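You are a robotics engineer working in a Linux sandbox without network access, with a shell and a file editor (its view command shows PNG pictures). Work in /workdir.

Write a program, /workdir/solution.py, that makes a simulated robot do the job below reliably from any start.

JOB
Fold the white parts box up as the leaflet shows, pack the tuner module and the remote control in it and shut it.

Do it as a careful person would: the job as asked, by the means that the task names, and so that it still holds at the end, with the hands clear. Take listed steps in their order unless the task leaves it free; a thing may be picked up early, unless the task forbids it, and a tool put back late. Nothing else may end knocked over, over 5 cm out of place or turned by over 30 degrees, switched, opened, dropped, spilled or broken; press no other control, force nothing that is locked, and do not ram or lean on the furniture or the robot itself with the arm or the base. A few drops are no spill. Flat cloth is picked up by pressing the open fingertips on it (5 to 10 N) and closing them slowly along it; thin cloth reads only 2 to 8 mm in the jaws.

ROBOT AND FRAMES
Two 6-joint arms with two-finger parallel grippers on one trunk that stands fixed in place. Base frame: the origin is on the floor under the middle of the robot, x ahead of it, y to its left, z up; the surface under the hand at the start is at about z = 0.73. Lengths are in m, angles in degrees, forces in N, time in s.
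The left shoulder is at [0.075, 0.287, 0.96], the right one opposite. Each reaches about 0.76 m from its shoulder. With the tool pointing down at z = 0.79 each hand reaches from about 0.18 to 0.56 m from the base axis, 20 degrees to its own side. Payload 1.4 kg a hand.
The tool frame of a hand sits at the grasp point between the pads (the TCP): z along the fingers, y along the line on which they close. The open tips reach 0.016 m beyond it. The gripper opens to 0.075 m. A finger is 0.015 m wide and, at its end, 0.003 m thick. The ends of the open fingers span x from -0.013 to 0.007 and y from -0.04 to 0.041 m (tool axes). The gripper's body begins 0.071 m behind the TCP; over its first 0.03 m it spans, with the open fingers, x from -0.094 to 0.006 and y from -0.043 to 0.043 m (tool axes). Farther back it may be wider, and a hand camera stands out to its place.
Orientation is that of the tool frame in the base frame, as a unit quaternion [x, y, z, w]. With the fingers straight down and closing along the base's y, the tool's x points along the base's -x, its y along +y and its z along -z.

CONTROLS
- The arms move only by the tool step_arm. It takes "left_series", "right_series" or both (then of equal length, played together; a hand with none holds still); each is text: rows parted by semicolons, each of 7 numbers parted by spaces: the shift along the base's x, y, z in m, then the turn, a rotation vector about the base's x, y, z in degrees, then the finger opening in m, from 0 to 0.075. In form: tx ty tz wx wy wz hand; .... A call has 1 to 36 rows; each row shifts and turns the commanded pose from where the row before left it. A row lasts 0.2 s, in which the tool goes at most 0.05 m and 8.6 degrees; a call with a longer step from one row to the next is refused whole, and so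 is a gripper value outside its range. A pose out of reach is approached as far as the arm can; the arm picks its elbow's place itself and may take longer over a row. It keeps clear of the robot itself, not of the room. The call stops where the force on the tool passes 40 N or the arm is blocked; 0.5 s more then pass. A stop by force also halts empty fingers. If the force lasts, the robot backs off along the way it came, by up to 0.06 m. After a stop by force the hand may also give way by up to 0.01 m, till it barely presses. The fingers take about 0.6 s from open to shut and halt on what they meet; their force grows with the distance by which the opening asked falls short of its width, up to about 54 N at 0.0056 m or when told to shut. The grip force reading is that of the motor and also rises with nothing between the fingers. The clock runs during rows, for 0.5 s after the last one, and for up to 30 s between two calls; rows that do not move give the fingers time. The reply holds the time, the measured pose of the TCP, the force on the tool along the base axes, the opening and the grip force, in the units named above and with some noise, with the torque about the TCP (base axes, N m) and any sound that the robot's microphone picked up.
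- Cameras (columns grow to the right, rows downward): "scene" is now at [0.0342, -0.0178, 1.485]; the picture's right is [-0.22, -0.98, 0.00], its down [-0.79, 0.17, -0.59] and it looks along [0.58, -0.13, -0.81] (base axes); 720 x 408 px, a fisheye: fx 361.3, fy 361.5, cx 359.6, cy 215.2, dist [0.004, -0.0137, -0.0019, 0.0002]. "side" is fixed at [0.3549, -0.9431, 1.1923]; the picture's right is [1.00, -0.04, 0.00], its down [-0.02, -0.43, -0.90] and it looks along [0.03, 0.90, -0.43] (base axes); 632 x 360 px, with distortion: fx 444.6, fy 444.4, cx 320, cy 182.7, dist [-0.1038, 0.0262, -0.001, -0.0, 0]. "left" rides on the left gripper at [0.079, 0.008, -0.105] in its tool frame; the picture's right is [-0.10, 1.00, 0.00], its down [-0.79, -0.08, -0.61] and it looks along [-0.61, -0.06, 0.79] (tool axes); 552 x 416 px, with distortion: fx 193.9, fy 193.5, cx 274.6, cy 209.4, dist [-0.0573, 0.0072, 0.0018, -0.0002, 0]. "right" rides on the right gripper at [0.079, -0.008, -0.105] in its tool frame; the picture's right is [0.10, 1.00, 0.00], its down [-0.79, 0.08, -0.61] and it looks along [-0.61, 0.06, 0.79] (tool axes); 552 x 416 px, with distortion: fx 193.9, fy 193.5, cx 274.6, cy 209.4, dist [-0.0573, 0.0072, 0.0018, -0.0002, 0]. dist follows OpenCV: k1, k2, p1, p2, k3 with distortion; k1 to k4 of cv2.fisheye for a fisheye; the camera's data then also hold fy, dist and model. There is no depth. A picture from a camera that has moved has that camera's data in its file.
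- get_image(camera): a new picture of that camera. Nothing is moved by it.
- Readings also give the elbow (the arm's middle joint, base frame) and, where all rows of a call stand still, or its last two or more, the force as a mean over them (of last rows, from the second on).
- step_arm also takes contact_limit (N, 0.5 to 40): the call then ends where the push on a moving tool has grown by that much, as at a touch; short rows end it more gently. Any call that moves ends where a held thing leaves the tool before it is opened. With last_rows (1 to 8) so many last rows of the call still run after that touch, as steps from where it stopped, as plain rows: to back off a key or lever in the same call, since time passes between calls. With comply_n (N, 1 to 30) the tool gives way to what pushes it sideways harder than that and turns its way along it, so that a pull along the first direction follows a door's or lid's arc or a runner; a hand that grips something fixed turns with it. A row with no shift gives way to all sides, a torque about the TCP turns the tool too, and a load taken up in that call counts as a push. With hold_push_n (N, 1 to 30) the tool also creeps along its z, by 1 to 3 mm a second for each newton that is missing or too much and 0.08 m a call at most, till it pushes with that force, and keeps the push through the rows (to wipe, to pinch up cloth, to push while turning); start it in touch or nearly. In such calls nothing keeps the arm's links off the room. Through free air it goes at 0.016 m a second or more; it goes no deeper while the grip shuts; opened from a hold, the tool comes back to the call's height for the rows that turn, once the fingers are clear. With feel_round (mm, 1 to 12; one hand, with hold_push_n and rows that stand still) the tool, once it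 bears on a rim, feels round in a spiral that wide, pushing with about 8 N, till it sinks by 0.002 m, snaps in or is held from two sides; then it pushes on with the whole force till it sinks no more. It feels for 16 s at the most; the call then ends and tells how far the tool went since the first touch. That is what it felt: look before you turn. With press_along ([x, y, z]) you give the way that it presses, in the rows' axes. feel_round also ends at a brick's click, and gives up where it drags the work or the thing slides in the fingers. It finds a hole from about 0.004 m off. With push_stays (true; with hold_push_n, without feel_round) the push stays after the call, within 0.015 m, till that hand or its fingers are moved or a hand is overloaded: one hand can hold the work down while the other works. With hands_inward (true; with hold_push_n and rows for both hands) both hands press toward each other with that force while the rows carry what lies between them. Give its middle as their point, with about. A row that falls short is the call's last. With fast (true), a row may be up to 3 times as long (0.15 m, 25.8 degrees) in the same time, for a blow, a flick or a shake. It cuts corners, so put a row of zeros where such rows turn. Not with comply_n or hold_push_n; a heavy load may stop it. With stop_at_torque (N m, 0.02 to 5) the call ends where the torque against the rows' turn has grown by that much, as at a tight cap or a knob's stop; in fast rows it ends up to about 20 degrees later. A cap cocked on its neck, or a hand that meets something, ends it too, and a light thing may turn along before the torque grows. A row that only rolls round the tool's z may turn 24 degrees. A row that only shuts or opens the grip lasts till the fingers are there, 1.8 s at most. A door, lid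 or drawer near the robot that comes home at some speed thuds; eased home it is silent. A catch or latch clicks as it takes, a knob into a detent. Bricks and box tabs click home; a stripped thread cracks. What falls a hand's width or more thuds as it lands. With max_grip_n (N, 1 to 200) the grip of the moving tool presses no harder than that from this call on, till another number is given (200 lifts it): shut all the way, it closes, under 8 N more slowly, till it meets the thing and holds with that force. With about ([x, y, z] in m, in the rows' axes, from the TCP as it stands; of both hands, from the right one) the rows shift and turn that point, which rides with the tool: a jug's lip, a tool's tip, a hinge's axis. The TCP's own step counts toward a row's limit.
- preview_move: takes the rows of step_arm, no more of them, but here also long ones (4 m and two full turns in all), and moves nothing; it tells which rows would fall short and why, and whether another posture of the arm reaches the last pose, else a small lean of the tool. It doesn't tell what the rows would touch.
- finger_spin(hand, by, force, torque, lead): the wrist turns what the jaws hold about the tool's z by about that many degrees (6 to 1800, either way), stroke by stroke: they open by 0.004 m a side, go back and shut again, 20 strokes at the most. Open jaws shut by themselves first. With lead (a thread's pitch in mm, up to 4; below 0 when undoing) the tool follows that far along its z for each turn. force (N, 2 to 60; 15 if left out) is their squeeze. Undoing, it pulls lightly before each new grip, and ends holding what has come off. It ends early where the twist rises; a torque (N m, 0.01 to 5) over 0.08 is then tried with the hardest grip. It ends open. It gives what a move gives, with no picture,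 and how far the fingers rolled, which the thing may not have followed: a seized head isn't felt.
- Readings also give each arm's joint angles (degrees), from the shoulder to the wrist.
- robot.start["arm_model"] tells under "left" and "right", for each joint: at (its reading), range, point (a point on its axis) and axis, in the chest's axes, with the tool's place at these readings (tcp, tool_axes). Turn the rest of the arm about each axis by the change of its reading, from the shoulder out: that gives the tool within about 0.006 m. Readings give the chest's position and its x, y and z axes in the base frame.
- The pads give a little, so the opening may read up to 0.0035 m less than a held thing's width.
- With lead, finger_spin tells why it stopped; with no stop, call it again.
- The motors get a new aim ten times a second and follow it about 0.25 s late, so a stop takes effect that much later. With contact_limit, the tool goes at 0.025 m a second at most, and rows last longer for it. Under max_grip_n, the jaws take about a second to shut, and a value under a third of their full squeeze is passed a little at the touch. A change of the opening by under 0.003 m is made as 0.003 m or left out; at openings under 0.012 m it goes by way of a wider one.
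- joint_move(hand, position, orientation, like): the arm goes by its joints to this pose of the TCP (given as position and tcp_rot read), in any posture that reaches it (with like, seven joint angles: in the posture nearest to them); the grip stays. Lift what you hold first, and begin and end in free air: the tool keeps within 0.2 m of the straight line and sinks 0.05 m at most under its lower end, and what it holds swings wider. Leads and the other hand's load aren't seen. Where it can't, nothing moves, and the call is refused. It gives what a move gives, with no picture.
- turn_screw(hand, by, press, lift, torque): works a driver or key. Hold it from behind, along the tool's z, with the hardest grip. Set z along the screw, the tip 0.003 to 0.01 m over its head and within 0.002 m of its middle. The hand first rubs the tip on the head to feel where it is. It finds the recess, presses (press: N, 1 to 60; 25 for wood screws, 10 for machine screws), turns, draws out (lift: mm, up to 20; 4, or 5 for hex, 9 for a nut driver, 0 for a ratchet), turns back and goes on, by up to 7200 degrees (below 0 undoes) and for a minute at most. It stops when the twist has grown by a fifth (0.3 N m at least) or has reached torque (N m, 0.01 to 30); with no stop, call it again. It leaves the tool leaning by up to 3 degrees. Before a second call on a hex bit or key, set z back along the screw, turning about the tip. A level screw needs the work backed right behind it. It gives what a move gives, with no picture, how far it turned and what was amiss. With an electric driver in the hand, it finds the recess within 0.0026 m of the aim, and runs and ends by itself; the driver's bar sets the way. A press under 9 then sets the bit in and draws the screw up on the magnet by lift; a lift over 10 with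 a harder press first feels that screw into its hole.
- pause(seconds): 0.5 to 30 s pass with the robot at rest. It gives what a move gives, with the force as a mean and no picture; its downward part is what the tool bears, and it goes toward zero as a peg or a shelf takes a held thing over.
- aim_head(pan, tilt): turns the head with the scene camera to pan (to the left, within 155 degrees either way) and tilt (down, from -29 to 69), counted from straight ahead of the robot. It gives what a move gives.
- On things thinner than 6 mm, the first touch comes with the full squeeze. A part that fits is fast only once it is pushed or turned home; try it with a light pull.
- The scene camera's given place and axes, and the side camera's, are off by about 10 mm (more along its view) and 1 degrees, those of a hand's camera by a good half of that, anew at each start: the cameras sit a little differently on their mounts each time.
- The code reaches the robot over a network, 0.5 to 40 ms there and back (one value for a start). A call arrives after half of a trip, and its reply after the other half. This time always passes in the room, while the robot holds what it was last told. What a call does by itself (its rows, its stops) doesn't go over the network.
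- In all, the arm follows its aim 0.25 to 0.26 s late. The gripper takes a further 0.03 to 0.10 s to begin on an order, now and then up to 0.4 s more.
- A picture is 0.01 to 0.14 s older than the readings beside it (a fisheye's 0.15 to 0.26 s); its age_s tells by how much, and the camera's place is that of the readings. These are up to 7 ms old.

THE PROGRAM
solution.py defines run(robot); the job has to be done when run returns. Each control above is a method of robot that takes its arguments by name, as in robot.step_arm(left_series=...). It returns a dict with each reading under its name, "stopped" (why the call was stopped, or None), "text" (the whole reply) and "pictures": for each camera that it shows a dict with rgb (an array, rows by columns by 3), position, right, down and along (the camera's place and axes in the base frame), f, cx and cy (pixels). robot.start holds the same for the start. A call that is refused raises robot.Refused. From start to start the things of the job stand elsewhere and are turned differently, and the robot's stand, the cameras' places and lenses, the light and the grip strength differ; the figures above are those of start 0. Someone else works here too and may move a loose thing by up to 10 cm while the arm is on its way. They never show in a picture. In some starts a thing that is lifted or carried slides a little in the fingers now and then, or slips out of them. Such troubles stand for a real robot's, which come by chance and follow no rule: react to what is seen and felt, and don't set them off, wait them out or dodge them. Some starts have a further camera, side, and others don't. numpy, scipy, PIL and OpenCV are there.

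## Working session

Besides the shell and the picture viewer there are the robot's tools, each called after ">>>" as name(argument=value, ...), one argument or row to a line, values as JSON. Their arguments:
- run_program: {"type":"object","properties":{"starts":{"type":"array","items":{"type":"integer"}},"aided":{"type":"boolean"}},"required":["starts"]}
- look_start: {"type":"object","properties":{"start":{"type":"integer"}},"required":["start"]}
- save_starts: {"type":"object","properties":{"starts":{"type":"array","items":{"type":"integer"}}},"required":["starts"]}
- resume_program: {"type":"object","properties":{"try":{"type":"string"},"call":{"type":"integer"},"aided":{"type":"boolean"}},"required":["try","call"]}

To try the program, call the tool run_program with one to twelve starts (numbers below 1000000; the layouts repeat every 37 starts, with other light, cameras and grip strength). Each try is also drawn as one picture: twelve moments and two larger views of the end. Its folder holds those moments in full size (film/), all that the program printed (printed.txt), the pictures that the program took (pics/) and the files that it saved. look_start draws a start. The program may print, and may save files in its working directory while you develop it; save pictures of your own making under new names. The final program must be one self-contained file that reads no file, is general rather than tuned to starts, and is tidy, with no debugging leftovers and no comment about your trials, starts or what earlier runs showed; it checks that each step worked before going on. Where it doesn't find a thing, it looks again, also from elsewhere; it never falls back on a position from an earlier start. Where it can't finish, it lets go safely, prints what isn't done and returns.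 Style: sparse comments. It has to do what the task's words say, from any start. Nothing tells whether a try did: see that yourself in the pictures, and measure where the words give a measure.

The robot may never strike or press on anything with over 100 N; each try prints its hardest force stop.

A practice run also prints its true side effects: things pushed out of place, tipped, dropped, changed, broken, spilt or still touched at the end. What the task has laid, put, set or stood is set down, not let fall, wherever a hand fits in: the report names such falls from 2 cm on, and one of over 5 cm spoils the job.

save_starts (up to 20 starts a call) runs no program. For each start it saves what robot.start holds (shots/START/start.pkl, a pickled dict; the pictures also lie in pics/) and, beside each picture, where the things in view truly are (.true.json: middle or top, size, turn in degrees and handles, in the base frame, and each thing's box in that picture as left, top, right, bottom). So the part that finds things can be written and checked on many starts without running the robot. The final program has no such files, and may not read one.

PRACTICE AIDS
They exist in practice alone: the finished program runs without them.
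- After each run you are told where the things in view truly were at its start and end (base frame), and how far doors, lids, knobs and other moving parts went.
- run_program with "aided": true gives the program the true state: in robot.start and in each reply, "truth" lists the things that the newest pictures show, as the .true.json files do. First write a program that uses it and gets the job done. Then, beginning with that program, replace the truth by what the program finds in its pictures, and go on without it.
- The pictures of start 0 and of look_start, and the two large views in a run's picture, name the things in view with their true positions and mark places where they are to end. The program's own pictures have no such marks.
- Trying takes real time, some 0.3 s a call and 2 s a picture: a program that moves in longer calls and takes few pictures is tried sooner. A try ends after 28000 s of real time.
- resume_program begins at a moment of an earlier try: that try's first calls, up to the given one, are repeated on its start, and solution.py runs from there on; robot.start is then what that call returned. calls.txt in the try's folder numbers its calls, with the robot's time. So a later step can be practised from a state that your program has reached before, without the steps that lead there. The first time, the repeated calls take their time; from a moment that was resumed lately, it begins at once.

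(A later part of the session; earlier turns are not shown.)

```bash
cd /workdir; cat dev/kin.py dev/cam.py dev/model.py; cat tools/log.sh
```

```text
import numpy as np
from scipy.spatial.transform import Rotation as Rot
def Rx(a):
    c,s=np.cos(np.radians(a)),np.sin(np.radians(a)); return np.array([[1,0,0],[0,c,-s],[0,s,c]])
def Ry(a):
    c,s=np.cos(np.radians(a)),np.sin(np.radians(a)); return np.array([[c,0,s],[0,1,0],[-s,0,c]])
def Rz(a):
    c,s=np.cos(np.radians(a)),np.sin(np.radians(a)); return np.array([[c,-s,0],[s,c,0],[0,0,1]])
DOWN=np.diag([-1.,1,-1])
PAR=np.array([0.06,0.3,0.96,0.02,0.264,0.245,0.06,0.074,0.166,0.044,0.0])
LO=np.array([-148,-88,2,-88,2,-118.]); HI=np.array([173,118,175,88,178,118.])
def fk(h,q,P=PAR,full=False):
    s=1 if h=='right' else -1
    q=[q[0],q[1],q[3],q[4],q[5],q[6]] if len(q)==7 else q
    R=Rz(s*q[0]); p=np.array([P[0],-s*P[1],P[2]])+R@[P[3],0,0]; pts=[p]
    R=R@Ry(q[1]); p=p+R@[0,0,P[4]]; pts.append(p)
    R=R@Ry(q[2]); p=p+R@[-P[6],0,P[5]]; pts.append(p)
    R=R@Ry(q[3]); p=p+R@[0,0,P[7]]; pts.append(p); R5=R
    R=R@Rx(s*(q[4]-90))@Rz(s*q[5]); p=p+R@[P[9],P[10],P[8]]
    return (p,R,pts,R5) if full else (p,R)
def ik(h,p,R,P=PAR):
    s=1 if h=='right' else -1
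    c=np.array(p)-R@[P[9],P[10],P[8]]-[P[0],-s*P[1],P[2]]
    yaw=np.degrees(np.arctan2(c[1],c[0])); L=Rz(-yaw)@R
    b=np.degrees(np.arcsin(np.clip(-L[1,2],-1,1))); a=np.degrees(np.arctan2(L[0,2],L[2,2]))%360
    roll=np.degrees(np.arctan2(L[1,0],L[1,1]))
    r=np.hypot(c[0],c[1])-P[3]-P[7]*np.sin(np.radians(a)); z=c[2]-P[7]*np.cos(np.radians(a))
    f=np.hypot(P[5],P[6]); off=np.degrees(np.arctan2(P[6],P[5])); d=np.hypot(r,z)
    ce=(d*d-P[4]**2-f*f)/(2*P[4]*f)
    if abs(ce)>1: return None
    e=np.arccos(ce); q2=np.degrees(np.arctan2(r,z)-np.arctan2(f*np.sin(e),P[4]+f*ce)); q3=np.degrees(e)+off
    return np.array([s*yaw,q2,q3,a-q2-q3,90+s*b,s*roll])
def margin(h,p,R):
    q=ik(h,p,R)
    if q is None: return -99
    return min((q-LO).min(),(HI-q).min(),q[2]-20)
def jac(h,q,tip=(0,0,0)):
    p,R=fk(h,q); p=p+R@tip; J=[]
    for j in range(6):
        p1,R1=fk(h,q+np.eye(6)[j]*0.01); J.append(np.r_[p1+R1@tip-p,Rot.from_matrix(R1@R.T).as_rotvec()]/np.radians(0.01))
    return np.array(J).T
def _hand():
    S=[]
    for z,r,xs in((11,4,(2,-2)),(3,5,(1,-7)),(-8,7,(0,-10,-17)),(-22,9,(-2,-16,-29)),(-40,11,(-4,-24,-44)),(-58,13,(-7,-30,-55,-78))):
        S+=[(x,s*r*0.8,z,r,s) for x in xs for s in(1,-1)]
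    S+=[(x,y,-76,14,0) for x in(-8,-44,-80) for y in(-32,0,32)]
    S+=[(-44,0,z,35,0) for z in(-105,-135,-165)]+[(-86,0,-98,17,0)]
    S+=[(x,0,-122,10,0) for x in(5,25,45,65)]+[(88,0,-119,24,0)]
    return np.array(S,float)*[.001,.001,.001,.001,1]
HAND=_hand()
def hand_spheres(p,R,g):
    P=HAND[:,:3]+np.outer(HAND[:,4],[0,g/2,0]); return np.c_[p+P@R.T,HAND[:,3]]
def spheres(h,q,g):
    p,R,(sh,el,wr,cr),R5=fk(h,q,full=True); u=np.linspace(0,1,7)[:,None]
    Rf=R5@Ry(-q[3]); e2=el+Rf@[-0.06,0,0.03]
    A=np.r_[sh+(el-sh)*u[2:],e2+(wr-e2)*u,cr+np.outer([0.04,0.068],-R5[:,0])]
    return np.r_[hand_spheres(p,R,g),np.c_[A,np.r_[[0.038]*5,[0.036]*6,0.045,0.035,0.038]]]
def gap(A,B): return (np.linalg.norm(A[:,None,:3]-B[None,:,:3],axis=2)-A[:,3:]-B[:,3]).min()
import numpy as np, cv2
class Cam:
    def __init__(s,pic):
        s.rgb=np.asarray(pic['rgb']) if 'rgb' in pic else None
        s.p=np.array(pic['position'],float)
        M=np.array([pic['right'],pic['down'],pic['along']],float).T
        u,_,v=np.linalg.svd(M); s.R=u@v
        s.fx,s.fy,s.cx,s.cy=pic['f'],pic.get('fy',pic['f']),pic['cx'],pic['cy']
        s.k=np.array(pic.get('dist',[0]*5),float); s.fish=pic.get('model')=='fisheye'
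    def px(s,C):
        C=np.asarray(C,float); x,y,z=C[...,0],C[...,1],C[...,2]; k=s.k
        if s.fish:
            r=np.hypot(x,y)+1e-12; t=np.arctan2(r,z); t2=t*t
            d=t*(1+t2*(k[0]+t2*(k[1]+t2*(k[2]+t2*k[3]))))/r; u,v=x*d,y*d
        else:
            z=np.maximum(z,1e-4); x,y=x/z,y/z; r2=np.minimum(x*x+y*y,5.0); d=1+r2*(k[0]+r2*(k[1]+r2*k[4]))
            u=x*d+2*k[2]*x*y+k[3]*(r2+2*x*x); v=y*d+k[2]*(r2+2*y*y)+2*k[3]*x*y
        return np.stack([s.fx*u+s.cx,s.fy*v+s.cy],-1)
    def proj(s,P): return s.px((np.asarray(P,float)-s.p)@s.R)
    def dirs(s,uv):
        uv=np.asarray(uv,float).reshape(-1,1,2); K=np.array([[s.fx,0,s.cx],[0,s.fy,s.cy],[0,0,1]])
        n=cv2.fisheye.undistortPoints(uv,K,s.k[:4]) if s.fish else cv2.undistortPointsIter(uv,K,s.k,None,None,(3,40,1e-9))
        d=np.c_[n.reshape(-1,2),np.ones(len(uv))]; return d/np.linalg.norm(d,axis=1)[:,None]
    def ray(s,uv): return s.dirs(uv)@s.R.T
    def onz(s,uv,z):
        d=s.ray(uv); return s.p+d*((z-s.p[2])/d[:,2])[:,None]
import numpy as np
from kin import *
from scipy.spatial.transform import Rotation as Rot
T=0.003
G=dict(side=154.7,sidey=70.0,ear0=99.2,ear1=152.8,eary=128.4,chx=142.6,chy=108.0,inx0=94.0,inx1=91.1,iny=193.0,tab=195.7,tab0=37.0,tab1=68.0,
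       lidx=92.0,w0=134.3,wx=142.1,wy0=190.9,wy1=236.4,wy2=256.4,wa=140.1,wb=148.8,wc=167.2,fx0=87.6,fx1=75.6,fy=312.2,sl0=35.0,sl1=70.0,sly0=68.8,sly1=65.0,wall=96.5)
def panels(g=G):
    def sym(p): return p+[(-x,y) for x,y in p[::-1]]
    P={}
    def add(n,par,piv,ax,poly):
        p=np.array(poly,float)/1000
        if np.sum(p[:,0]*np.roll(p[:,1],-1)-p[:,1]*np.roll(p[:,0],-1))<0: p=p[::-1]
        P[n]=(par,np.array([*piv,T*500])/1000,np.array([*ax,0.]),np.c_[p,np.full(len(p),T/2)])
    add('base',None,(0,0),(1,0),sym([(96.5,-71.5),(96.5,71.5)]))
    add('front',"base",(0,-71.5),(-1,0),sym([(g['wall'],-129.6),(g['wall'],-71.5)]))
    add('top','front',(0,-129.6),(-1,0),sym([(g['inx0'],-136.4),(g['inx0'],-129.6)]))
    add('inner','top',(0,-136.4),(-1,0),sym([(g['tab0'],-g['iny']),(g['tab0'],-g['tab']),(g['tab1'],-g['tab']),(g['tab1'],-g['iny']),(g['inx1'],-g['iny']),(g['inx0'],-136.4)]))
    add('back','base',(0,71.5),(1,0),sym([(g['wall'],71.5),(g['wall'],129.7)]))
    add('lid','back',(0,129.7),(1,0),sym([(g['lidx'],129.7),(g['lidx'],262.6)]))
    add('flap','lid',(0,262.6),(1,0),sym([(g['fx0'],262.6),(g['fx1'],g['fy'])]))
    for s,n in((1,'R'),(-1,'L')):
        m=lambda p:[(s*x,y) for x,y in p]
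        add('side'+n,'base',(s*96.5,0),(0,-s),m([(96.5,-68.3),(g['side'],-68.3),(g['side'],68.3),(96.5,68.3)]))
        for t,e in((-1,'fear'),(1,'bear')):
            add(e+n,'side'+n,(s*126,t*68.3),(t,0),m([(g['ear0'],t*68.3),(g['ear1'],t*68.3),(g['ear1'],t*g['chy']),(g['chx'],t*g['eary']),(g['ear0'],t*g['eary'])]))
        add('wing'+n,'lid',(s*92,196),(0,-s),m([(92,g['w0']),(106,g['wa']),(116.4,g['wb']),(130,g['wc']),(g['wx'],g['wy0']),(g['wx'],g['wy1']),(92,g['wy2'])]))
    return P
PANELS=panels()
def frames(ang,P=PANELS):
    F={}
    for n,(par,piv,ax,poly) in P.items():
        if par is None: F[n]=(np.eye(3),np.zeros(3)); continue
        R=Rot.from_rotvec(ax*np.radians(ang.get(n,0.0))).as_matrix(); Rp,tp=F[par]
        F[n]=(Rp@R,Rp@(piv-R@piv)+tp)
    return F
NAMES={'front wall':'front','wall top':'top','inner wall':'inner','back wall':'back','lid':'lid','lid flap':'flap','right side':'sideR','left side':'sideL','right front ear':'fearR','left front ear':'fearL','right back ear':'bearR','left back ear':'bearL','right lid wing':'wingR','left lid wing':'wingL'}
def inside(poly,q):
    a=poly[:,None,:2]; b=np.roll(poly,-1,0)[:,None,:2]; x,y=q[None,:,0],q[None,:,1]
    c=((a[...,1]>y)!=(b[...,1]>y))&(x<(b[...,0]-a[...,0])*(y-a[...,1])/(b[...,1]-a[...,1]+1e-15)+a[...,0])
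    return c.sum(0)%2==1
def outline(P,step=0.005):
    """points on the free edges: flat position, outward normal, panel"""
    out=[]
    for n,(par,piv,ax,poly) in P.items():
        for i,(a,b) in enumerate(zip(poly,np.roll(poly,-1,0))):
            L=np.linalg.norm(b-a); k=int(round(np.linalg.norm(PANELS[n][3][(i+1)%len(poly)]-PANELS[n][3][i])/step))
            if k<1: continue
            t=(np.arange(k)+0.5)/k; d=(b-a)/L
            for u in t: out.append((a+(b-a)*u,np.array([d[1],-d[0],0]),n))
    return out
#!/bin/bash
d=$(ls -d /workdir/runs/* | tail -1); echo $d; cat $d/log.txt | cut -c1-${1:-220}
```

```bash
cd /workdir; cat dev/core.py
```

```text
from see import *
import sys
KP=np.array([80,80,80,10,10,10.])*np.pi/180
FRIC=np.array([0.27,0.78,0.5,0.33,0.43,0.42])
Z3=np.zeros(3)
def ori(cam,lean=0,tilt=0):
    """camera side toward azimuth cam; the hand's top leans toward azimuth lean by tilt"""
    return rm(Rz(lean)@[0,tilt,0])@Rz(cam+180)@DOWN
def tolog(): sys.stdout=open('log.txt','w',buffering=1)
class Way:
    def __init__(s,p,R,tip=Z3,F=Z3,g=None): s.p,s.R,s.tip,s.F,s.g=np.array(p,float),R,np.array(tip,float),np.array(F,float),g
    def but(s,**kw): return Way(**{**s.__dict__,**kw})
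    def at(s,tip): return s.but(p=s.p+s.R@(np.array(tip)-s.tip),tip=tip)
def line(a,b,v=0.03,w=6,n=None):
    a=a.at(b.tip); d=rv(b.R@a.R.T)
    n=n or int(max(1,np.ceil(np.linalg.norm(b.p-a.p)/v),np.ceil(np.linalg.norm(d)/w),np.ceil(np.linalg.norm(b.F-a.F)/3)))
    return [b.but(p=a.p+(b.p-a.p)*k/n,R=rm(d*k/n)@a.R,F=a.F+(b.F-a.F)*k/n) for k in range(1,n+1)]
class Arm:
    def __init__(s,h,r):
        s.h=h; s.off=np.zeros(6); s.bias=np.zeros(6); s.read(r); s.cmd=(s.p,s.R); s.g=0.075; s.way=s.here()
    def read(s,r):
        s.p=np.array(r[s.h+'_position']); s.R=Rot.from_quat(r[s.h+'_tcp_rot']).as_matrix(); s.q=ik(s.h,s.p,s.R); s.width=r[s.h+'_grip_width']
    def here(s,tip=Z3): return Way(*fk(s.h,s.q+s.off),g=s.g).at(tip)
    def joints(s,w):
        q=ik(s.h,w.p-w.R@w.tip,w.R); return None if q is None else q-s.off
    def body(s): return spheres(s.h,s.q+s.off,s.width)
    def lag(s): return ik(s.h,*s.cmd)-s.bias-s.q
    def force(s,tip=Z3):
        J=jac(s.h,s.q,tip)[:3]; W=1/(FRIC*KP+0.03)
        return np.linalg.lstsq(np.r_[J.T*W[:,None],np.eye(3)/20],np.r_[KP*s.lag()*W,Z3],rcond=None)[0]
    def plan(s,ways):
        q=s.q; sg=np.clip(s.lag()/FRIC,-1,1); out=[]; g=s.g
        for w in ways:
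            q1=s.joints(w)
            if q1 is None or min((q1-LO).min(),(HI-q1).min())<0: raise ValueError(f'unreachable {s.h} {w.p} {q1}')
            sg=np.clip(sg+(q1-q)/0.1,-1,1); q=q1; g=g if w.g is None else w.g
            qc=q+s.bias+FRIC*sg
            if w.F.any(): qc=qc+jac(s.h,q,w.tip)[:3].T@w.F/KP
            out.append((*fk(s.h,np.clip(qc,LO,HI)),g))
        s.goal=q; s.q0=s.q
        return out
class Rig:
    def __init__(s,robot,state=None):
        s.robot=robot; s.r=robot.start; s.truth=s.r.get('truth'); s.n=0; s.ang={}; s.calls=0
        if 'left_position' not in s.r: s.r=robot.pause(seconds=0.5); s.calls+=1
        if state:
            s.__dict__.update(pickle.load(open(state,'rb')))
            for a in s.arm.values(): a.read(s.r)
        else:
            s.arm={h:Arm(h,s.r) for h in H}
            for h in H:
                c=mountfit(robot.start['pictures'][h],h,0.075)[0]; s.arm[h].mount=(c.p,c.R)
            s.sync()
    def save(s,name):
        s.took(s.robot.pause(seconds=0.5)); print('SAVE',name,'call',s.calls,'t',s.r['time'])
        pickle.dump({k:getattr(s,k) for k in('arm','cen','yaw','ang','calls')},open(name+'.pkl','wb'))
    def took(s,r):
        s.calls+=1; s.truth=r.get('truth',s.truth); s.ang.update({NAMES[t['name'][16:]]:t['now'] for t in s.truth or [] if 'now' in t and t['name'][16:] in NAMES})
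        if 'left_position' in r:
            s.r=r
            for a in s.arm.values(): a.read(r)
        extra=[l[:160] for l in r['text'].split('\n') if not l.startswith(('left_','right_','time','chest','head','left joints','right joints','stops so far')) and 'left_position' in r]
        if extra: print('   >>',extra)
    def play(s,paths,free=(),**kw):
        n=max(map(len,paths.values())); P={h:s.arm[h].plan(list(w)+[w[-1]]*(n-len(w))) for h,w in paths.items()}
        rows={h:[] for h in P}; last={h:s.arm[h].cmd for h in P}
        for k in range(n):
            d={h:(P[h][k][0]-last[h][0],rv(P[h][k][1]@last[h][1].T)) for h in P}
            m=int(max(max(np.linalg.norm(a)/0.048,np.linalg.norm(b)/8.4) for a,b in d.values()))+1
            for h in P:
                rows[h]+=[('%.6f %.6f %.6f %.4f %.4f %.4f %.5f'%(*d[h][0]/m,*d[h][1]/m,P[h][k][2]))]*m; last[h]=P[h][k][:2]
        ok=True
        for i in range(0,len(rows[h]),36):
            s.took(s.robot.step_arm(**{h+'_series':';'.join(rows[h][i:i+36]) for h in P},**kw))
            if s.r['stopped'] or 'out of reach' in s.r['text']: ok=False; break
        for h in P:
            a=s.arm[h]; a.g=P[h][-1][2]; a.cmd=last[h]; a.way=paths[h][-1]
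            if not ok: a.cmd=(a.p,a.R); a.bias*=0; a.way=a.here()
            elif h in free: a.bias+=np.where(abs(a.q-a.q0)>0.1,0.6,0.8)*(a.goal-a.q)
        return ok
    def go(s,settle=0,v=0.03,w=6,n=None,free=True,kw={},**T):
        n=n or max(len(line(s.arm[h].way,t,v,w)) for h,t in T.items())
        fr=[h for h,t in T.items() if free and not t.F.any()]
        ok=s.play({h:line(s.arm[h].way,t,n=n) for h,t in T.items()},fr,**kw)
        for k in range(settle):
            if max(np.linalg.norm(s.arm[h].here(t.tip).p-t.p) for h,t in T.items())<0.001: break
            ok=ok and s.play({h:[t] for h,t in T.items()},fr)
        return ok
    def W(s,x,y,z=0): return s.cen+Rz(s.yaw)@np.array([x,y,z])/1000
    def V(s,x,y,z=0): return Rz(s.yaw)@np.array([x,y,z],float)
    def pic(s,c):
        r=s.robot.get_image(camera=c); s.took(r); s.n+=1; pic=r['pictures'][c]
        pickle.dump(dict(pic=pic,cam=c,r={k:v for k,v in s.r.items() if k not in('pictures','truth')},truth=s.truth,ang=dict(s.ang),arm=s.arm,cen=s.cen,yaw=s.yaw),open('p_%03d_%s.pkl'%(s.calls,c),'wb'))
        return Cam(pic)
    def box(s):
        t=[t for t in s.truth if t['name']=='white parts box']
        return (np.array(t[0]['centre']),t[0]['yaw'],t[0]['tilt']) if t else None
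    def sync(s):
        if s.box(): s.cen,s.yaw=np.array([*s.box()[0][:2],0.73]),s.box()[1]
    def tobox(s,S): return np.c_[(S[:,:3]-s.cen)@Rz(s.yaw),S[:,3]]
    def blockers(s,cam):
        S=[a.body() for a in s.arm.values()]
        return s.tobox(np.concatenate([np.delete(B,np.s_[len(HAND)-5:len(HAND)],0) if h==cam else B*[1,1,1,1.2] for h,B in zip(s.arm,S)]))
    def fix(s,h):
        a=s.arm[h]; c=s.pic(h); w=a.here(); mp,mR=a.mount; c.p=w.p+w.R@mp; c.R=w.R@mR
        c1,x,e,n=afit(tobox(c,s.cen,s.yaw),s.ang,s.blockers(h))
        Rt=Rz(s.yaw)@c1.R@mR.T; pt=s.cen+Rz(s.yaw)@c1.p-Rt@mp
        a.off=ik(h,pt,Rt)-a.q; a.way=a.here(a.way.tip)
        print('fix',h[0],(np.abs(e)<0.7).sum(),'of',n,'moved',((pt-w.p)*1000).round(1),'off',a.off.round(1))
    def show(s,h,tag=''):
        a=s.arm[h]; t=a.way.tip; w=a.here(t); B=Rz(s.yaw); f=lambda v,d=1:' '.join('%.*f'%(d,x) for x in v)
        bx=np.r_[(s.box()[0]-s.cen)@B*1000,(s.box()[1]-s.yaw+180)%360-180,s.box()[2]] if s.box() else np.zeros(5)
        print(tag,h[0],'tip',f((w.p-s.cen)@B*1000),'| err',f((w.p-a.way.p)@B*1000),'| F',f(a.force(t)@B),'| g %.1f'%(a.width*1000),'|',' '.join('%s %.0f'%(k,v) for k,v in s.ang.items() if abs(v)>0.5 and abs(v-getattr(s,'shown',{}).get(k,0))>=0.5),'| box',f(bx,0) if abs(bx).max()>2.5 else '')
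        s.shown=dict(s.ang)
```

```bash
cd /workdir; cat dev/plan.py dev/see.py
```

```text
from core import *
import itertools
TIP=np.array([0,0,0.015]); TABLE=0.73
def az(v): return np.degrees(np.arctan2(v[1],v[0]))
def chest(S): return (np.hypot(np.maximum(S[:,0]-0.18,0),np.maximum(np.maximum(0.82-S[:,2],S[:,2]-0.89),0))-S[:,3]).min()
def sweep(a,ways,card=None):
    """room that an arm takes along these ways, and its least margin (1 = ample)"""
    out=[]; m=9
    for w in ways:
        q=a.joints(w)
        if q is None: return None,-9
        qs=[q]+([q+jac(a.h,q,w.tip)[:3].T@(w.F*[1,1,0])/KP] if np.hypot(*w.F[:2])>2 else [])
        lim=q+jac(a.h,q,w.tip)[:3].T@w.F/KP if w.F.any() else q
        m=min(m,min((np.minimum(q,lim)-LO).min(),(HI-np.maximum(q,lim)).min())/10,(min(q[2],lim[2])-30)/20)
        if m<0: return None,m-1
        for k,x in enumerate(qs):
            S=spheres(a.h,x+a.off,w.g); out.append(S); m=min(m,chest(np.delete(S,np.s_[len(HAND):len(HAND)+5],0))/0.02)
            if k==0:
                up=S[:len(HAND)][HAND[:,2]<-0.03]; m=min(m,((up[:,2]-up[:,3]).min()-TABLE-0.003)/0.01)
                if card is not None and len(card): m=min(m,(cdist(S[:len(HAND),:3],card).min(1)-HAND[:,3]).min()/0.012)
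    return np.concatenate(out),m
from scipy.spatial.distance import cdist
def gap(A,B): return (cdist(A[:,:3],B[:,:3])-A[:,3:]-B[:,3]).min()
def pair(As,Bs,cost=lambda a,b:0):
    """As, Bs: (key, room, margin, cost); the best two that keep apart"""
    val=lambda x:min(x[2],1)*3-x[3]; best=(-99,None,None,0)
    As=sorted([a for a in As if a[1] is not None],key=val,reverse=True); Bs=sorted([b for b in Bs if b[1] is not None],key=val,reverse=True)
    for a in As:
        for b in Bs:
            if min(val(a)-b[3],val(b)-a[3])-cost(a[0],b[0])<=best[0]: continue
            m=min(a[2],b[2],gap(a[1],b[1])/0.025,1); v=3*m-a[3]-b[3]-cost(a[0],b[0])
            if v>best[0]: best=(v,a[0],b[0],m)
    return best
class Edge:
    def __init__(s,name,c,u,L,along,spots):
        s.name,s.c,s.u,s.L,s.along,s.spots=name,np.array([*c,1.5]),np.array([*u,0.]),L,along,spots; s.e=np.cross([0,0,1],s.u)
def grid(xs,ys): return [(x,y) for x in xs for y in ys]
EDGES={'front':Edge('front',(0,-71.5),(0,-1),121.5,(0,-20,20),grid((0,-45,45),(0,30))),
       'flap':Edge('flap',(0,262.6),(0,1),49.6,(0,-40,40),grid((0,-50,50),(155,180)))}
for s,n in((1,'R'),(-1,'L')):
    EDGES['side'+n]=Edge('side'+n,(96.5*s,0),(s,0),58.2,(0,-45,45),grid((-55*s,-20*s),(0,-50,50)))
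    EDGES['wing'+n]=Edge('wing'+n,(92*s,213),(s,0),50.1,(0,-10,10),grid((-55*s,-20*s),(155,195,230)))
def edgeway(b,E,key,an,r,lean,g,push=0,lift=0,down=0):
    """the pusher's finger on a panel turned by an, r from its crease"""
    along,side,pitch=key; t=np.radians(an); up=np.array([0,0,1.]); d=E.u*np.cos(t)+up*np.sin(t); nrm=up*np.cos(t)-E.u*np.sin(t)
    cam=az(b.V(*E.e*side)); R=rm(b.V(*E.e)*lean)@ori(cam,cam,pitch)
    tip=[0.006*np.sign(pitch),np.sign((R.T@b.V(*E.u))[1])*g/2,0.015] if g else [0,-0.0027*np.sign((R.T@b.V(*E.u))[1]),0.015]
    return Way(b.W(*(E.c+E.e*along+d*r-nrm*1.5)),R,tip,b.V(*(nrm*lift-d*push-up*down)),g)
def holdway(b,key,F=Z3):
    (x,y),lean,tilt,cam=key; return Way(b.W(x,y,3),ori(lean+cam,lean,tilt),TIP,F,0.0)
def holders(b,h,spots,card):
    s=1 if h=='left' else -1; out=[]
    for key in itertools.product(spots,s*np.array([60,100,140,180]),(15,30,45),(0,-45,45,-90,90)):
        out.append((key,*sweep(b.arm[h],[holdway(b,key,np.array([0,0,-20.]))],card),key[2]/100))
    return out
def card(b,ang,skip=()): return b.cen+cloud(ang,skip)@Rz(b.yaw).T
def family(name): return [n for n in PN if n==name or PANELS[n][0] and PANELS[n][0] in family_(name)]
def family(name):
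    f=[name]
    for n in PN:
        if PANELS[n][0] in f: f.append(n)
    return f
def plan_edge(b,E,ang,phase,top=150):
    best=(-99,); still=card(b,ang,family(E.name)); swept=np.concatenate([card(b,{**ang,E.name:x}) for x in((0,60) if phase=='raise' else (60,top))])
    for hp,hh in(H,H[::-1]):
        P=[]
        for key in itertools.product(E.along,(1,-1),(-30,-15,15,30)):
            w=lambda *x,**k:edgeway(b,E,key,*x,**k)
            ways=[w(0,E.L+12,6,0.075),w(0,E.L,6,0.075,push=12 if E.L<100 else 7),w(30,E.L,6,0.075,push=12 if E.L<100 else 7),w(70,E.L*.9,10,0.075,lift=3)] if phase=='raise' else [w(x,E.L*.78,l,0.0,lift=4) for x,l in((30,15),(90,8),(top,0))]
            P.append((key,*sweep(b.arm[hp],ways,still),abs(key[0])/300+abs(key[2])/150))
        if max(p[2] for p in P)<0: continue
        lever=lambda p,h:abs((np.array([*h[0],0])-E.c)@E.e-p[0])/(100 if phase=='raise' else 400)
        r=pair(P,holders(b,hh,E.spots,swept),lever)
        if r[0]>best[0]: best=(*r,hp,hh)
    return best
from mount import *
PN=list(PANELS)
_o=outline(PANELS,0.006)
EP=np.repeat(np.array([a for a,b,c in _o]),2,0); EN=np.repeat(np.array([b for a,b,c in _o]),2,0); EI=np.repeat([PN.index(c) for a,b,c in _o],2)
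EZ=np.tile([[0,0,1.],[0,0,-1]],(len(_o),1)); EP=EP+EZ*T/2
def posed(ang):
    F=frames(ang); return np.array([F[n][0] for n in PN]),np.array([F[n][1] for n in PN])
def hits(eye,D,Rs,ts):
    """distance along the rays to each panel, inf where missed"""
    out=np.full((len(PN),len(D)),np.inf)
    for k,n in enumerate(PN):
        e=(eye-ts[k])@Rs[k]; d=D@Rs[k]
        for z in(0,T):
            t=(z-e[2])/np.where(abs(d[:,2])<1e-9,1e-9,d[:,2]); m=(t>0)&inside(PANELS[n][3],e+d*t[:,None]); out[k,m]=np.minimum(out[k,m],t[m])
    return out
def rims(c,ang,block=None):
    """visible outline points: index, picture place, outward direction, whether card lies behind"""
    Rs,ts=posed(ang); R=Rs[EI]; P=np.einsum('nij,nj->ni',R,EP)+ts[EI]; N=np.einsum('nij,nj->ni',R,EN); Z=np.einsum('nij,nj->ni',R,EZ)
    v=c.p-P; i=np.flatnonzero((((v*N).sum(1)>0)!=((v*Z).sum(1)>0))&(-v@c.R[:,2]>0.03)&(-v@c.R[:,2]>0.35*np.linalg.norm(v,axis=1)))
    P,N,Z,v=P[i],N[i],Z[i],v[i]; dist=np.linalg.norm(v,axis=1); D=-v/dist[:,None]; tan=np.cross(Z,N)
    o=np.cross(tan,D); sharp=np.linalg.norm(o,axis=1); o*=(np.sign((o*(N+Z)).sum(1))/(sharp+1e-9))[:,None]
    u=c.proj(P); t=c.proj(P+tan*1e-3)-u; t/=np.linalg.norm(t,axis=1)[:,None]+1e-12; m=np.c_[t[:,1],-t[:,0]]; m*=np.sign((m*(c.proj(P+o*1e-3)-u)).sum(1))[:,None]
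    h,w=c.rgb.shape[:2]; ok=(sharp>0.3)&(u>4).all(1)&(u<[w-5,h-5]).all(1)
    near=hits(c.p,D+o*0.5/c.fx,Rs,ts).min(0); far=hits(c.p,D+o*4/c.fx,Rs,ts).min(0)
    ok&=np.minimum(near,far)>dist+0.012
    if block is not None:
        S=block[:,:3]-c.p; al=D@S.T; ok&=~(((S*S).sum(1)-al**2<block[:,3]**2)&(al>0)&(al<dist[:,None])).any(1)
    return i[ok],u[ok],m[ok],np.isfinite(far)[ok]
def points(ang,i):
    Rs,ts=posed(ang); return np.einsum('nij,nj->ni',Rs[EI[i]],EP[i])+ts[EI[i]]
def woodedges(f,u,m,rng):
    s=np.arange(-rng-3,rng+3.01,0.5); xy=u[:,None]+m[:,None]*s[None,:,None]
    V=np.stack([map_coordinates(f[...,k],[xy[...,1],xy[...,0]],order=1,mode='nearest') for k in(0,2)],-1)
    ch=(V[...,0]-V[...,1])/(V[...,0]+V[...,1]+10); B=V[...,1]; gB=(B[:,:-2]-B[:,2:])[:,5:-5]
    sc=np.where((ch[:,12:]-ch[:,:-12]>0.08)&(B[:,:-12]>B[:,12:]*1.2),gB,0); i=sc.argmax(1); r=np.arange(len(u))
    ok=(sc[r,i]>2)&(i>0)&(i<sc.shape[1]-1); i=np.clip(i,1,sc.shape[1]-2); y0,y1,y2=gB[r,i-1],gB[r,i],gB[r,i+1]
    return ok,u+m*(0.28+s[6:-6][i]+0.5*np.clip(0.5*(y0-y2)/np.minimum(y0-2*y1+y2,-1e-6),-1,1))[:,None]
def afit(c0,ang,block=None,rngs=(25,16,10,6,3,2),sg=(.012,3)):
    f=feat(c0.rgb); x=np.zeros(6); c=c0; sg=np.repeat(sg,3)
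    for rng in rngs:
        i,u,m,on=rims(c,ang,block); i,u,m=i[~on],u[~on],m[~on]; ok,tgt=woodedges(f,u,m,rng); P=points(ang,i[ok])
        r=least_squares(lambda x:np.r_[((moved(c0,x).proj(P)-tgt[ok])*m[ok]).sum(1),x/sg*0.5],x,loss='cauchy',f_scale=max(0.4,rng/5),x_scale=sg); x=r.x; c=moved(c0,x)
    return c,x,r.fun[:-6],len(i)
def draw(c,ang,sc=2,block=None):
    im=cv2.resize(c.rgb[...,::-1],None,fx=sc,fy=sc,interpolation=cv2.INTER_CUBIC).copy(); i,u,m,on=rims(c,ang,block)
    for p,o in zip(u,on): cv2.circle(im,tuple(((p+.5)*sc).astype(int)),1,(255,0,0) if o else (0,0,255),-1)
    return im
_g=np.stack(np.meshgrid(np.arange(-160,161,10),np.arange(-200,320,10)),-1).reshape(-1,2)/1000
FILL={n:np.r_[np.c_[_g,np.full(len(_g),T/2)][inside(v[3],_g)],EP[EI==k][::2]-[0,0,T/2]] for k,(n,v) in enumerate(PANELS.items())}
def cloud(ang,skip=()):
    F=frames(ang); P=np.concatenate([FILL[n]@F[n][0].T+F[n][1] for n in PN if n not in skip]); return P[P[:,2]>0.006]
```

```bash
cd /workdir; cat dev/bot.py dev/flatfit.py dev/mount.py; cat tools/crop.py tools/sheet.py tools/mont.py; ls shots/2 shots/2/pics; ls runs/014_start2 runs/018_start2
```

```text
import numpy as np, pickle, json
from kin import *
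from cam import Cam
from scipy.spatial.transform import Rotation as Rot
np.set_printoptions(precision=4,suppress=True,linewidth=200)
H=('left','right')
def rv(R): return Rot.from_matrix(R).as_rotvec(degrees=True)
def rm(w): return Rot.from_rotvec(w,degrees=True).as_matrix()
class Bot:
    def __init__(s,robot):
        s.robot=robot; s.r=robot.start; s.n=0; s.truth=s.r.get('truth')
        if 'left_position' not in s.r: s.r=robot.pause(seconds=0.5)
        s.cmd={h:s.pose(h) for h in H}; s.g={h:min(0.075,max(0,s.r[h+'_grip_width'])) for h in H}
    def pose(s,h): return np.array(s.r[h+'_position']),Rot.from_quat(s.r[h+'_tcp_rot']).as_matrix()
    def force(s,h): return np.array(s.r[h+'_force'])
    def rows(s,h,way,n):
        p,R=s.cmd[h]; out=[]
        for p1,R1,g in way:
            out.append('%.6f %.6f %.6f %.4f %.4f %.4f %.5f'%(*(p1-p),*rv(R1@R.T),g)); p,R=p1,R1
        return ';'.join(out)
    def play(s,ways,**kw):
        n=max(len(w) for w in ways.values())
        ways={h:list(w)+[w[-1]]*(n-len(w)) for h,w in ways.items()}
        for h,w in ways.items():
            m=min(margin(h,p,R) for p,R,g in w)
            if m<0: print('!! unreachable',h,m,ik(h,*w[-1][:2]))
        for i in range(0,n,36):
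            part={h:w[i:i+36] for h,w in ways.items()}
            s.r=s.robot.step_arm(**{h+'_series':s.rows(h,w,n) for h,w in part.items()},**kw)
            s.truth=s.r.get('truth',s.truth)
            extra=[l for l in s.r['text'].split('\n') if not l.startswith(('left_','right_','time','chest','head','left joints','right joints'))]
            if extra: print('   >>',extra)
            bad=s.r['stopped'] or 'out of reach' in s.r['text']
            for h,w in part.items():
                s.cmd[h]=s.pose(h) if bad else (w[-1][0],w[-1][1]); s.g[h]=w[-1][2]
            if bad: return False
        return True
    def line(s,a,b,v=0.03,w=7,n=None):
        (p0,R0,g0),(p1,R1,g1)=a,b; p1=np.array(p1,float); d=rv(R1@R0.T)
        n=n or int(max(1,np.ceil(np.linalg.norm(p1-p0)/v),np.ceil(np.linalg.norm(d)/w)))
        return [(p0+(p1-p0)*k/n,rm(d*k/n)@R0,g1) for k in range(1,n+1)]
    def now(s,h): return (*s.cmd[h],s.g[h])
    def go(s,h,p=None,R=None,g=None,v=0.03,w=7,n=None,**kw):
        a=s.now(h); b=(a[0] if p is None else p,a[1] if R is None else R,a[2] if g is None else g)
        return s.play({h:s.line(a,b,v,w,n)},**kw)
    def by(s,h,d,**kw): return s.go(h,s.cmd[h][0]+np.array(d),**kw)
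    def say(s,h,tag=''):
        p,R=s.pose(h); print(tag,h,'t',s.r['time'],'p',p,'err mm',((p-s.cmd[h][0])*1000).round(1),'deg',rv(R@s.cmd[h][1].T).round(1),'F',s.r[h+'_force'],'g',s.r[h+'_grip_width'],s.r[h+'_grip_force'])
    def pic(s,c,name=None):
        r=s.robot.get_image(camera=c); s.truth=r.get('truth',s.truth); s.n+=1
        pic=r['pictures'][c]
        pickle.dump(dict(pic=pic,cam=c,r={k:v for k,v in s.r.items() if k not in('pictures','truth')},truth=s.truth),open('p_%s.pkl'%(name or '%02d_%s'%(s.n,c)),'wb'))
        return Cam(pic)
    def angles(s):
        return {t['name'][16:]:t['now'] for t in s.truth if 'now' in t}
    def box(s):
        t=[t for t in s.truth if t['name']=='white parts box']
        return (t[0]['centre'],t[0]['yaw'],t[0]['tilt']) if t else None
from bot import *
from model import *
import cv2
from scipy.ndimage import map_coordinates
def samples(P):
    o=outline(P); return np.array([a for a,b,c in o]),np.array([b for a,b,c in o])
p0,n0=samples(PANELS)
FREE=~np.any([inside(v[3],p0+n0*0.007) for v in PANELS.values()],0)
def feat(rgb):
    f=cv2.GaussianBlur(rgb.astype(np.float32),(0,0),0.7)
    return f
def sil(p,n,eye):
    q=p.copy(); q[:,2]=np.where(((eye-p)*n).sum(1)>0,0,T); return q
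def measure(c,f,p,n,rng):
    """c: camera in the box frame"""
    q=sil(p,n,c.p); u=c.proj(q); t=c.proj(q+np.cross([0,0,1],n)*1e-3)-u; o=c.proj(q+n*1e-3)-u
    t/=np.linalg.norm(t,axis=1)[:,None]+1e-9; m=np.c_[t[:,1],-t[:,0]]; m*=np.sign((m*o).sum(1))[:,None]
    s=np.arange(-rng-3,rng+3.01,0.5); xy=u[:,None]+m[:,None]*s[None,:,None]
    h,w=f.shape[:2]; ok=(xy[...,0].min(1)>0)&(xy[...,0].max(1)<w-1)&(xy[...,1].min(1)>0)&(xy[...,1].max(1)<h-1)&((q-c.p)@c.R[:,2]>0.02)
    V=np.stack([map_coordinates(f[...,k],[xy[...,1],xy[...,0]],order=1) for k in range(3)],-1)
    chroma=(V[...,0]-V[...,2])/(V[...,0]+V[...,2]+10); B=V[...,2]
    gB=(B[:,:-2]-B[:,2:])[:,5:-5]
    a=np.stack([V[:,:-12],V[:,12:]]); ch=np.stack([chroma[:,:-12],chroma[:,12:]])
    good=(ch[1]-ch[0]>0.08)&(a[0,...,2]>a[1,...,2]*1.2)
    sc=np.where(good,gB,0); i=sc.argmax(1); r=np.arange(len(p)); ok&=(sc[r,i]>2)&(i>0)&(i<sc.shape[1]-1); i=np.clip(i,1,sc.shape[1]-2)
    y0,y1,y2=gB[r,i-1],gB[r,i],gB[r,i+1]; off=0.28+s[6:-6][i]+0.5*np.clip(0.5*(y0-y2)/np.minimum(y0-2*y1+y2,-1e-6),-1,1)
    return ok,u+m*off[:,None],m
import copy
def moved(c,x):
    d=copy.copy(c); d.p=c.p+x[:3]; d.R=rm(x[3:6])@c.R
    if len(x)>6: d.fx=c.fx*(1+x[6]); d.fy=c.fy*(1+x[6])
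    return d
from scipy.optimize import least_squares
def fit(c,rngs=(25,18,12,8,5,3,2,2),focal=False):
    f=feat(c.rgb); p,n=p0[FREE],n0[FREE]; x=np.zeros(7 if focal else 6); c0=c
    for rng in rngs:
        ok,tgt,m=measure(c,f,p,n,rng); q=sil(p,n,c.p)[ok]
        sg=np.array([.02]*3+[4]*3+[0.03])[:len(x)]
        res=lambda x:np.r_[((moved(c0,x).proj(q)-tgt[ok])*m[ok]).sum(1),x/sg*0.5]
        r=least_squares(res,x,loss='cauchy',f_scale=max(0.4,rng/5),x_scale=sg); x=r.x; c=moved(c0,x)
    e=r.fun[:-len(x)]
    return c,x,ok,tgt,m,e
def tobox(c,cen,yaw):
    d=copy.copy(c); d.p=(c.p-[cen[0],cen[1],0.73])@Rz(yaw); d.R=Rz(yaw).T@c.R; return d
from flatfit import *
FP={'xa': 6.15, 'za': 14.46, 't0': 2.74, 't1': 7.48, 'z1': -12.32, 't2': 18.78, 'z2': -42.0, 'xe': -6.12, 'xf': -34.49, 'zf': -20.0, 'x2': 7.14, 'y0': 0.0, 'yf': 0.78}
def finger(g,F=FP):
    P,Q=[],[]
    for s in(1,-1):
        y=g*500+F['y0']
        k=np.array([[F['x2'],y+F['t2'],F['z2']],[F['xa'],y+F['t1'],F['z1']],[F['xa'],y+F['t0'],F['za']],[F['xa'],y,F['za']],[F['xe'],y,F['za']],[F['xf'],y+F['yf'],F['zf']]])*[1,s,1]/1000
        for a,b,ts in zip(k,k[1:],(np.linspace(0.1,.9,12),np.linspace(.15,.85,10),[.5,.5,.5],[.35,.5,.65],np.linspace(.1,.9,12))):
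            for t in ts: P.append(a+(b-a)*t); Q.append(s*(b-a))
    return np.array(P),np.array(Q)
def normals(c,P,Q):
    u=c.proj(P); t=c.proj(P+Q*0.01)-u; t/=np.linalg.norm(t,axis=1)[:,None]; return u,np.c_[-t[:,1],t[:,0]]
def nominal(pic,h):
    c=Cam(pic); s=1 if h=='left' else -1
    c.p=np.array([0.0794,s*0.0078,-0.1049]); M=np.array([[-0.0975*s,0.9952,0.0],[-0.787,-0.077*s,-0.6121],[-0.6092,-0.0598*s,0.7908]]).T
    u,_,v=np.linalg.svd(M); c.R=u@v; return c
def fedges(c,I,P,Q,rng):
    u,m=normals(c,P,Q); s=np.arange(-rng-1,rng+1.01,0.5); xy=u[:,None]+m[:,None]*s[None,:,None]
    V=map_coordinates(I,[xy[...,1],xy[...,0]],order=1,mode='nearest'); g=V[:,2:]-V[:,:-2]
    i=np.clip(g.argmax(1),1,g.shape[1]-2); r=np.arange(len(P)); y0,y1,y2=g[r,i-1],g[r,i],g[r,i+1]
    off=s[1:-1][i]+0.5*np.clip(0.5*(y0-y2)/np.minimum(y0-2*y1+y2,-1e-6),-1,1)
    return y1>6,u+m*off[:,None],m
SG=np.array([.006]*3+[0.55]*3)
def mountfit(pic,h,g,F=FP):
    c0=nominal(pic,h); I=cv2.GaussianBlur(c0.rgb.astype(np.float32).mean(2),(0,0),0.7); L=np.log(cv2.GaussianBlur(I,(0,0),1.2)+5)
    P,Q=finger(g,F); u,m=normals(c0,P,Q)
    D=np.stack(np.meshgrid(np.arange(-18,18.1,1.5),np.arange(-18,18.1,1.5),np.arange(-27,27.1,3)),-1).reshape(-1,3)/1000
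    U=c0.px(((P-c0.p)@c0.R)[None]-D[:,None]); f=lambda U:map_coordinates(L,[U[...,1],U[...,0]],order=1,mode='nearest')
    sc=np.clip(f(U+2.5*m)-f(U-2.5*m),-0.3,0.6).mean(1); x=np.r_[c0.R@D[sc.argmax()],0,0,0]
    for rng in(3,2,2):
        ok,tgt,m=fedges(moved(c0,x),I,P,Q,rng)
        r=least_squares(lambda x:np.r_[((moved(c0,x).proj(P[ok])-tgt[ok])*m[ok]).sum(1),x/SG*0.5],x,loss='cauchy',f_scale=0.5,x_scale=SG); x=r.x
    return moved(c0,x),x,ok,tgt,m,r.fun[:-6],c0
import sys,pickle,cv2,numpy as np; sys.path.insert(0,"/workdir/dev")
# crop.py cols scale x0 y0 x1 y1 files
cols=int(sys.argv[1]); sc=float(sys.argv[2]); x0,y0,x1,y1=map(int,sys.argv[3:7]); ims=[]
for f in sys.argv[7:]:
    im=pickle.load(open(f,'rb'))['pic']['rgb'][y0:y1,x0:x1,::-1]; im=cv2.resize(im,None,fx=sc,fy=sc,interpolation=cv2.INTER_CUBIC if sc>1 else cv2.INTER_AREA).copy()
    cv2.putText(im,f.split('/')[-1][2:-4],(5,16),0,0.5,(0,0,255),1); ims.append(im)
h=max(i.shape[0] for i in ims); w=max(i.shape[1] for i in ims)
ims=[np.pad(i,((0,h-i.shape[0]),(0,w-i.shape[1]),(0,0))) for i in ims]
while len(ims)%cols: ims.append(ims[0]*0)
cv2.imwrite('/workdir/view/m.png',np.vstack([np.hstack(ims[i:i+cols]) for i in range(0,len(ims),cols)]))
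import sys,cv2,numpy as np,glob,os
# usage: sheet.py cols scale files...
cols=int(sys.argv[1]); sc=float(sys.argv[2]); ims=[]
for f in sys.argv[3:]:
    im=cv2.imread(f); im=cv2.resize(im,None,fx=sc,fy=sc,interpolation=cv2.INTER_CUBIC if sc>1 else cv2.INTER_AREA)
    cv2.putText(im,os.path.basename(f)[:-4],(5,18),0,0.55,(0,0,255),2); ims.append(im)
h=max(i.shape[0] for i in ims); w=max(i.shape[1] for i in ims)
ims=[np.pad(i,((0,h-i.shape[0]),(0,w-i.shape[1]),(0,0))) for i in ims]
while len(ims)%cols: ims.append(ims[0]*0)
cv2.imwrite('/workdir/view/m.png',np.vstack([np.hstack(ims[i:i+cols]) for i in range(0,len(ims),cols)]))
import pickle,numpy as np,cv2,sys
ims=[]
cam=sys.argv[1]; a,b=int(sys.argv[2]),int(sys.argv[3])
for s in range(a,b):
    d=pickle.load(open(f'shots/{s}/start.pkl','rb'))
    if cam not in d['pictures']: continue
    im=d['pictures'][cam]['rgb'][:,:,::-1].copy()
    cv2.putText(im,str(s),(5,25),0,0.8,(0,0,255),2)
    ims.append(im)
while len(ims)%3: ims.append(ims[0]*0)
cv2.imwrite('view/m.png',np.vstack([np.hstack(ims[i:i+3]) for i in range(0,len(ims),3)]))
shots/2:
pics
start.pkl

shots/2/pics:
000_left.json
000_left.png
000_left.true.json
000_right.json
000_right.png
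000_right.true.json
000_scene.json
000_scene.png
000_scene.true.json
000_side.json
000_side.png
000_side.true.json
runs/014_start2:
calls.txt
film
film.png
log.txt
p_003_left.pkl
p_004_right.pkl
p_012_right.pkl
p_023_side.pkl
p_027_side.pkl
pics
printed.txt
s1.pkl
solution.py

runs/018_start2:
calls.txt
film
film.png
log.txt
p_019_right.pkl
pics
printed.txt
solution.py
```

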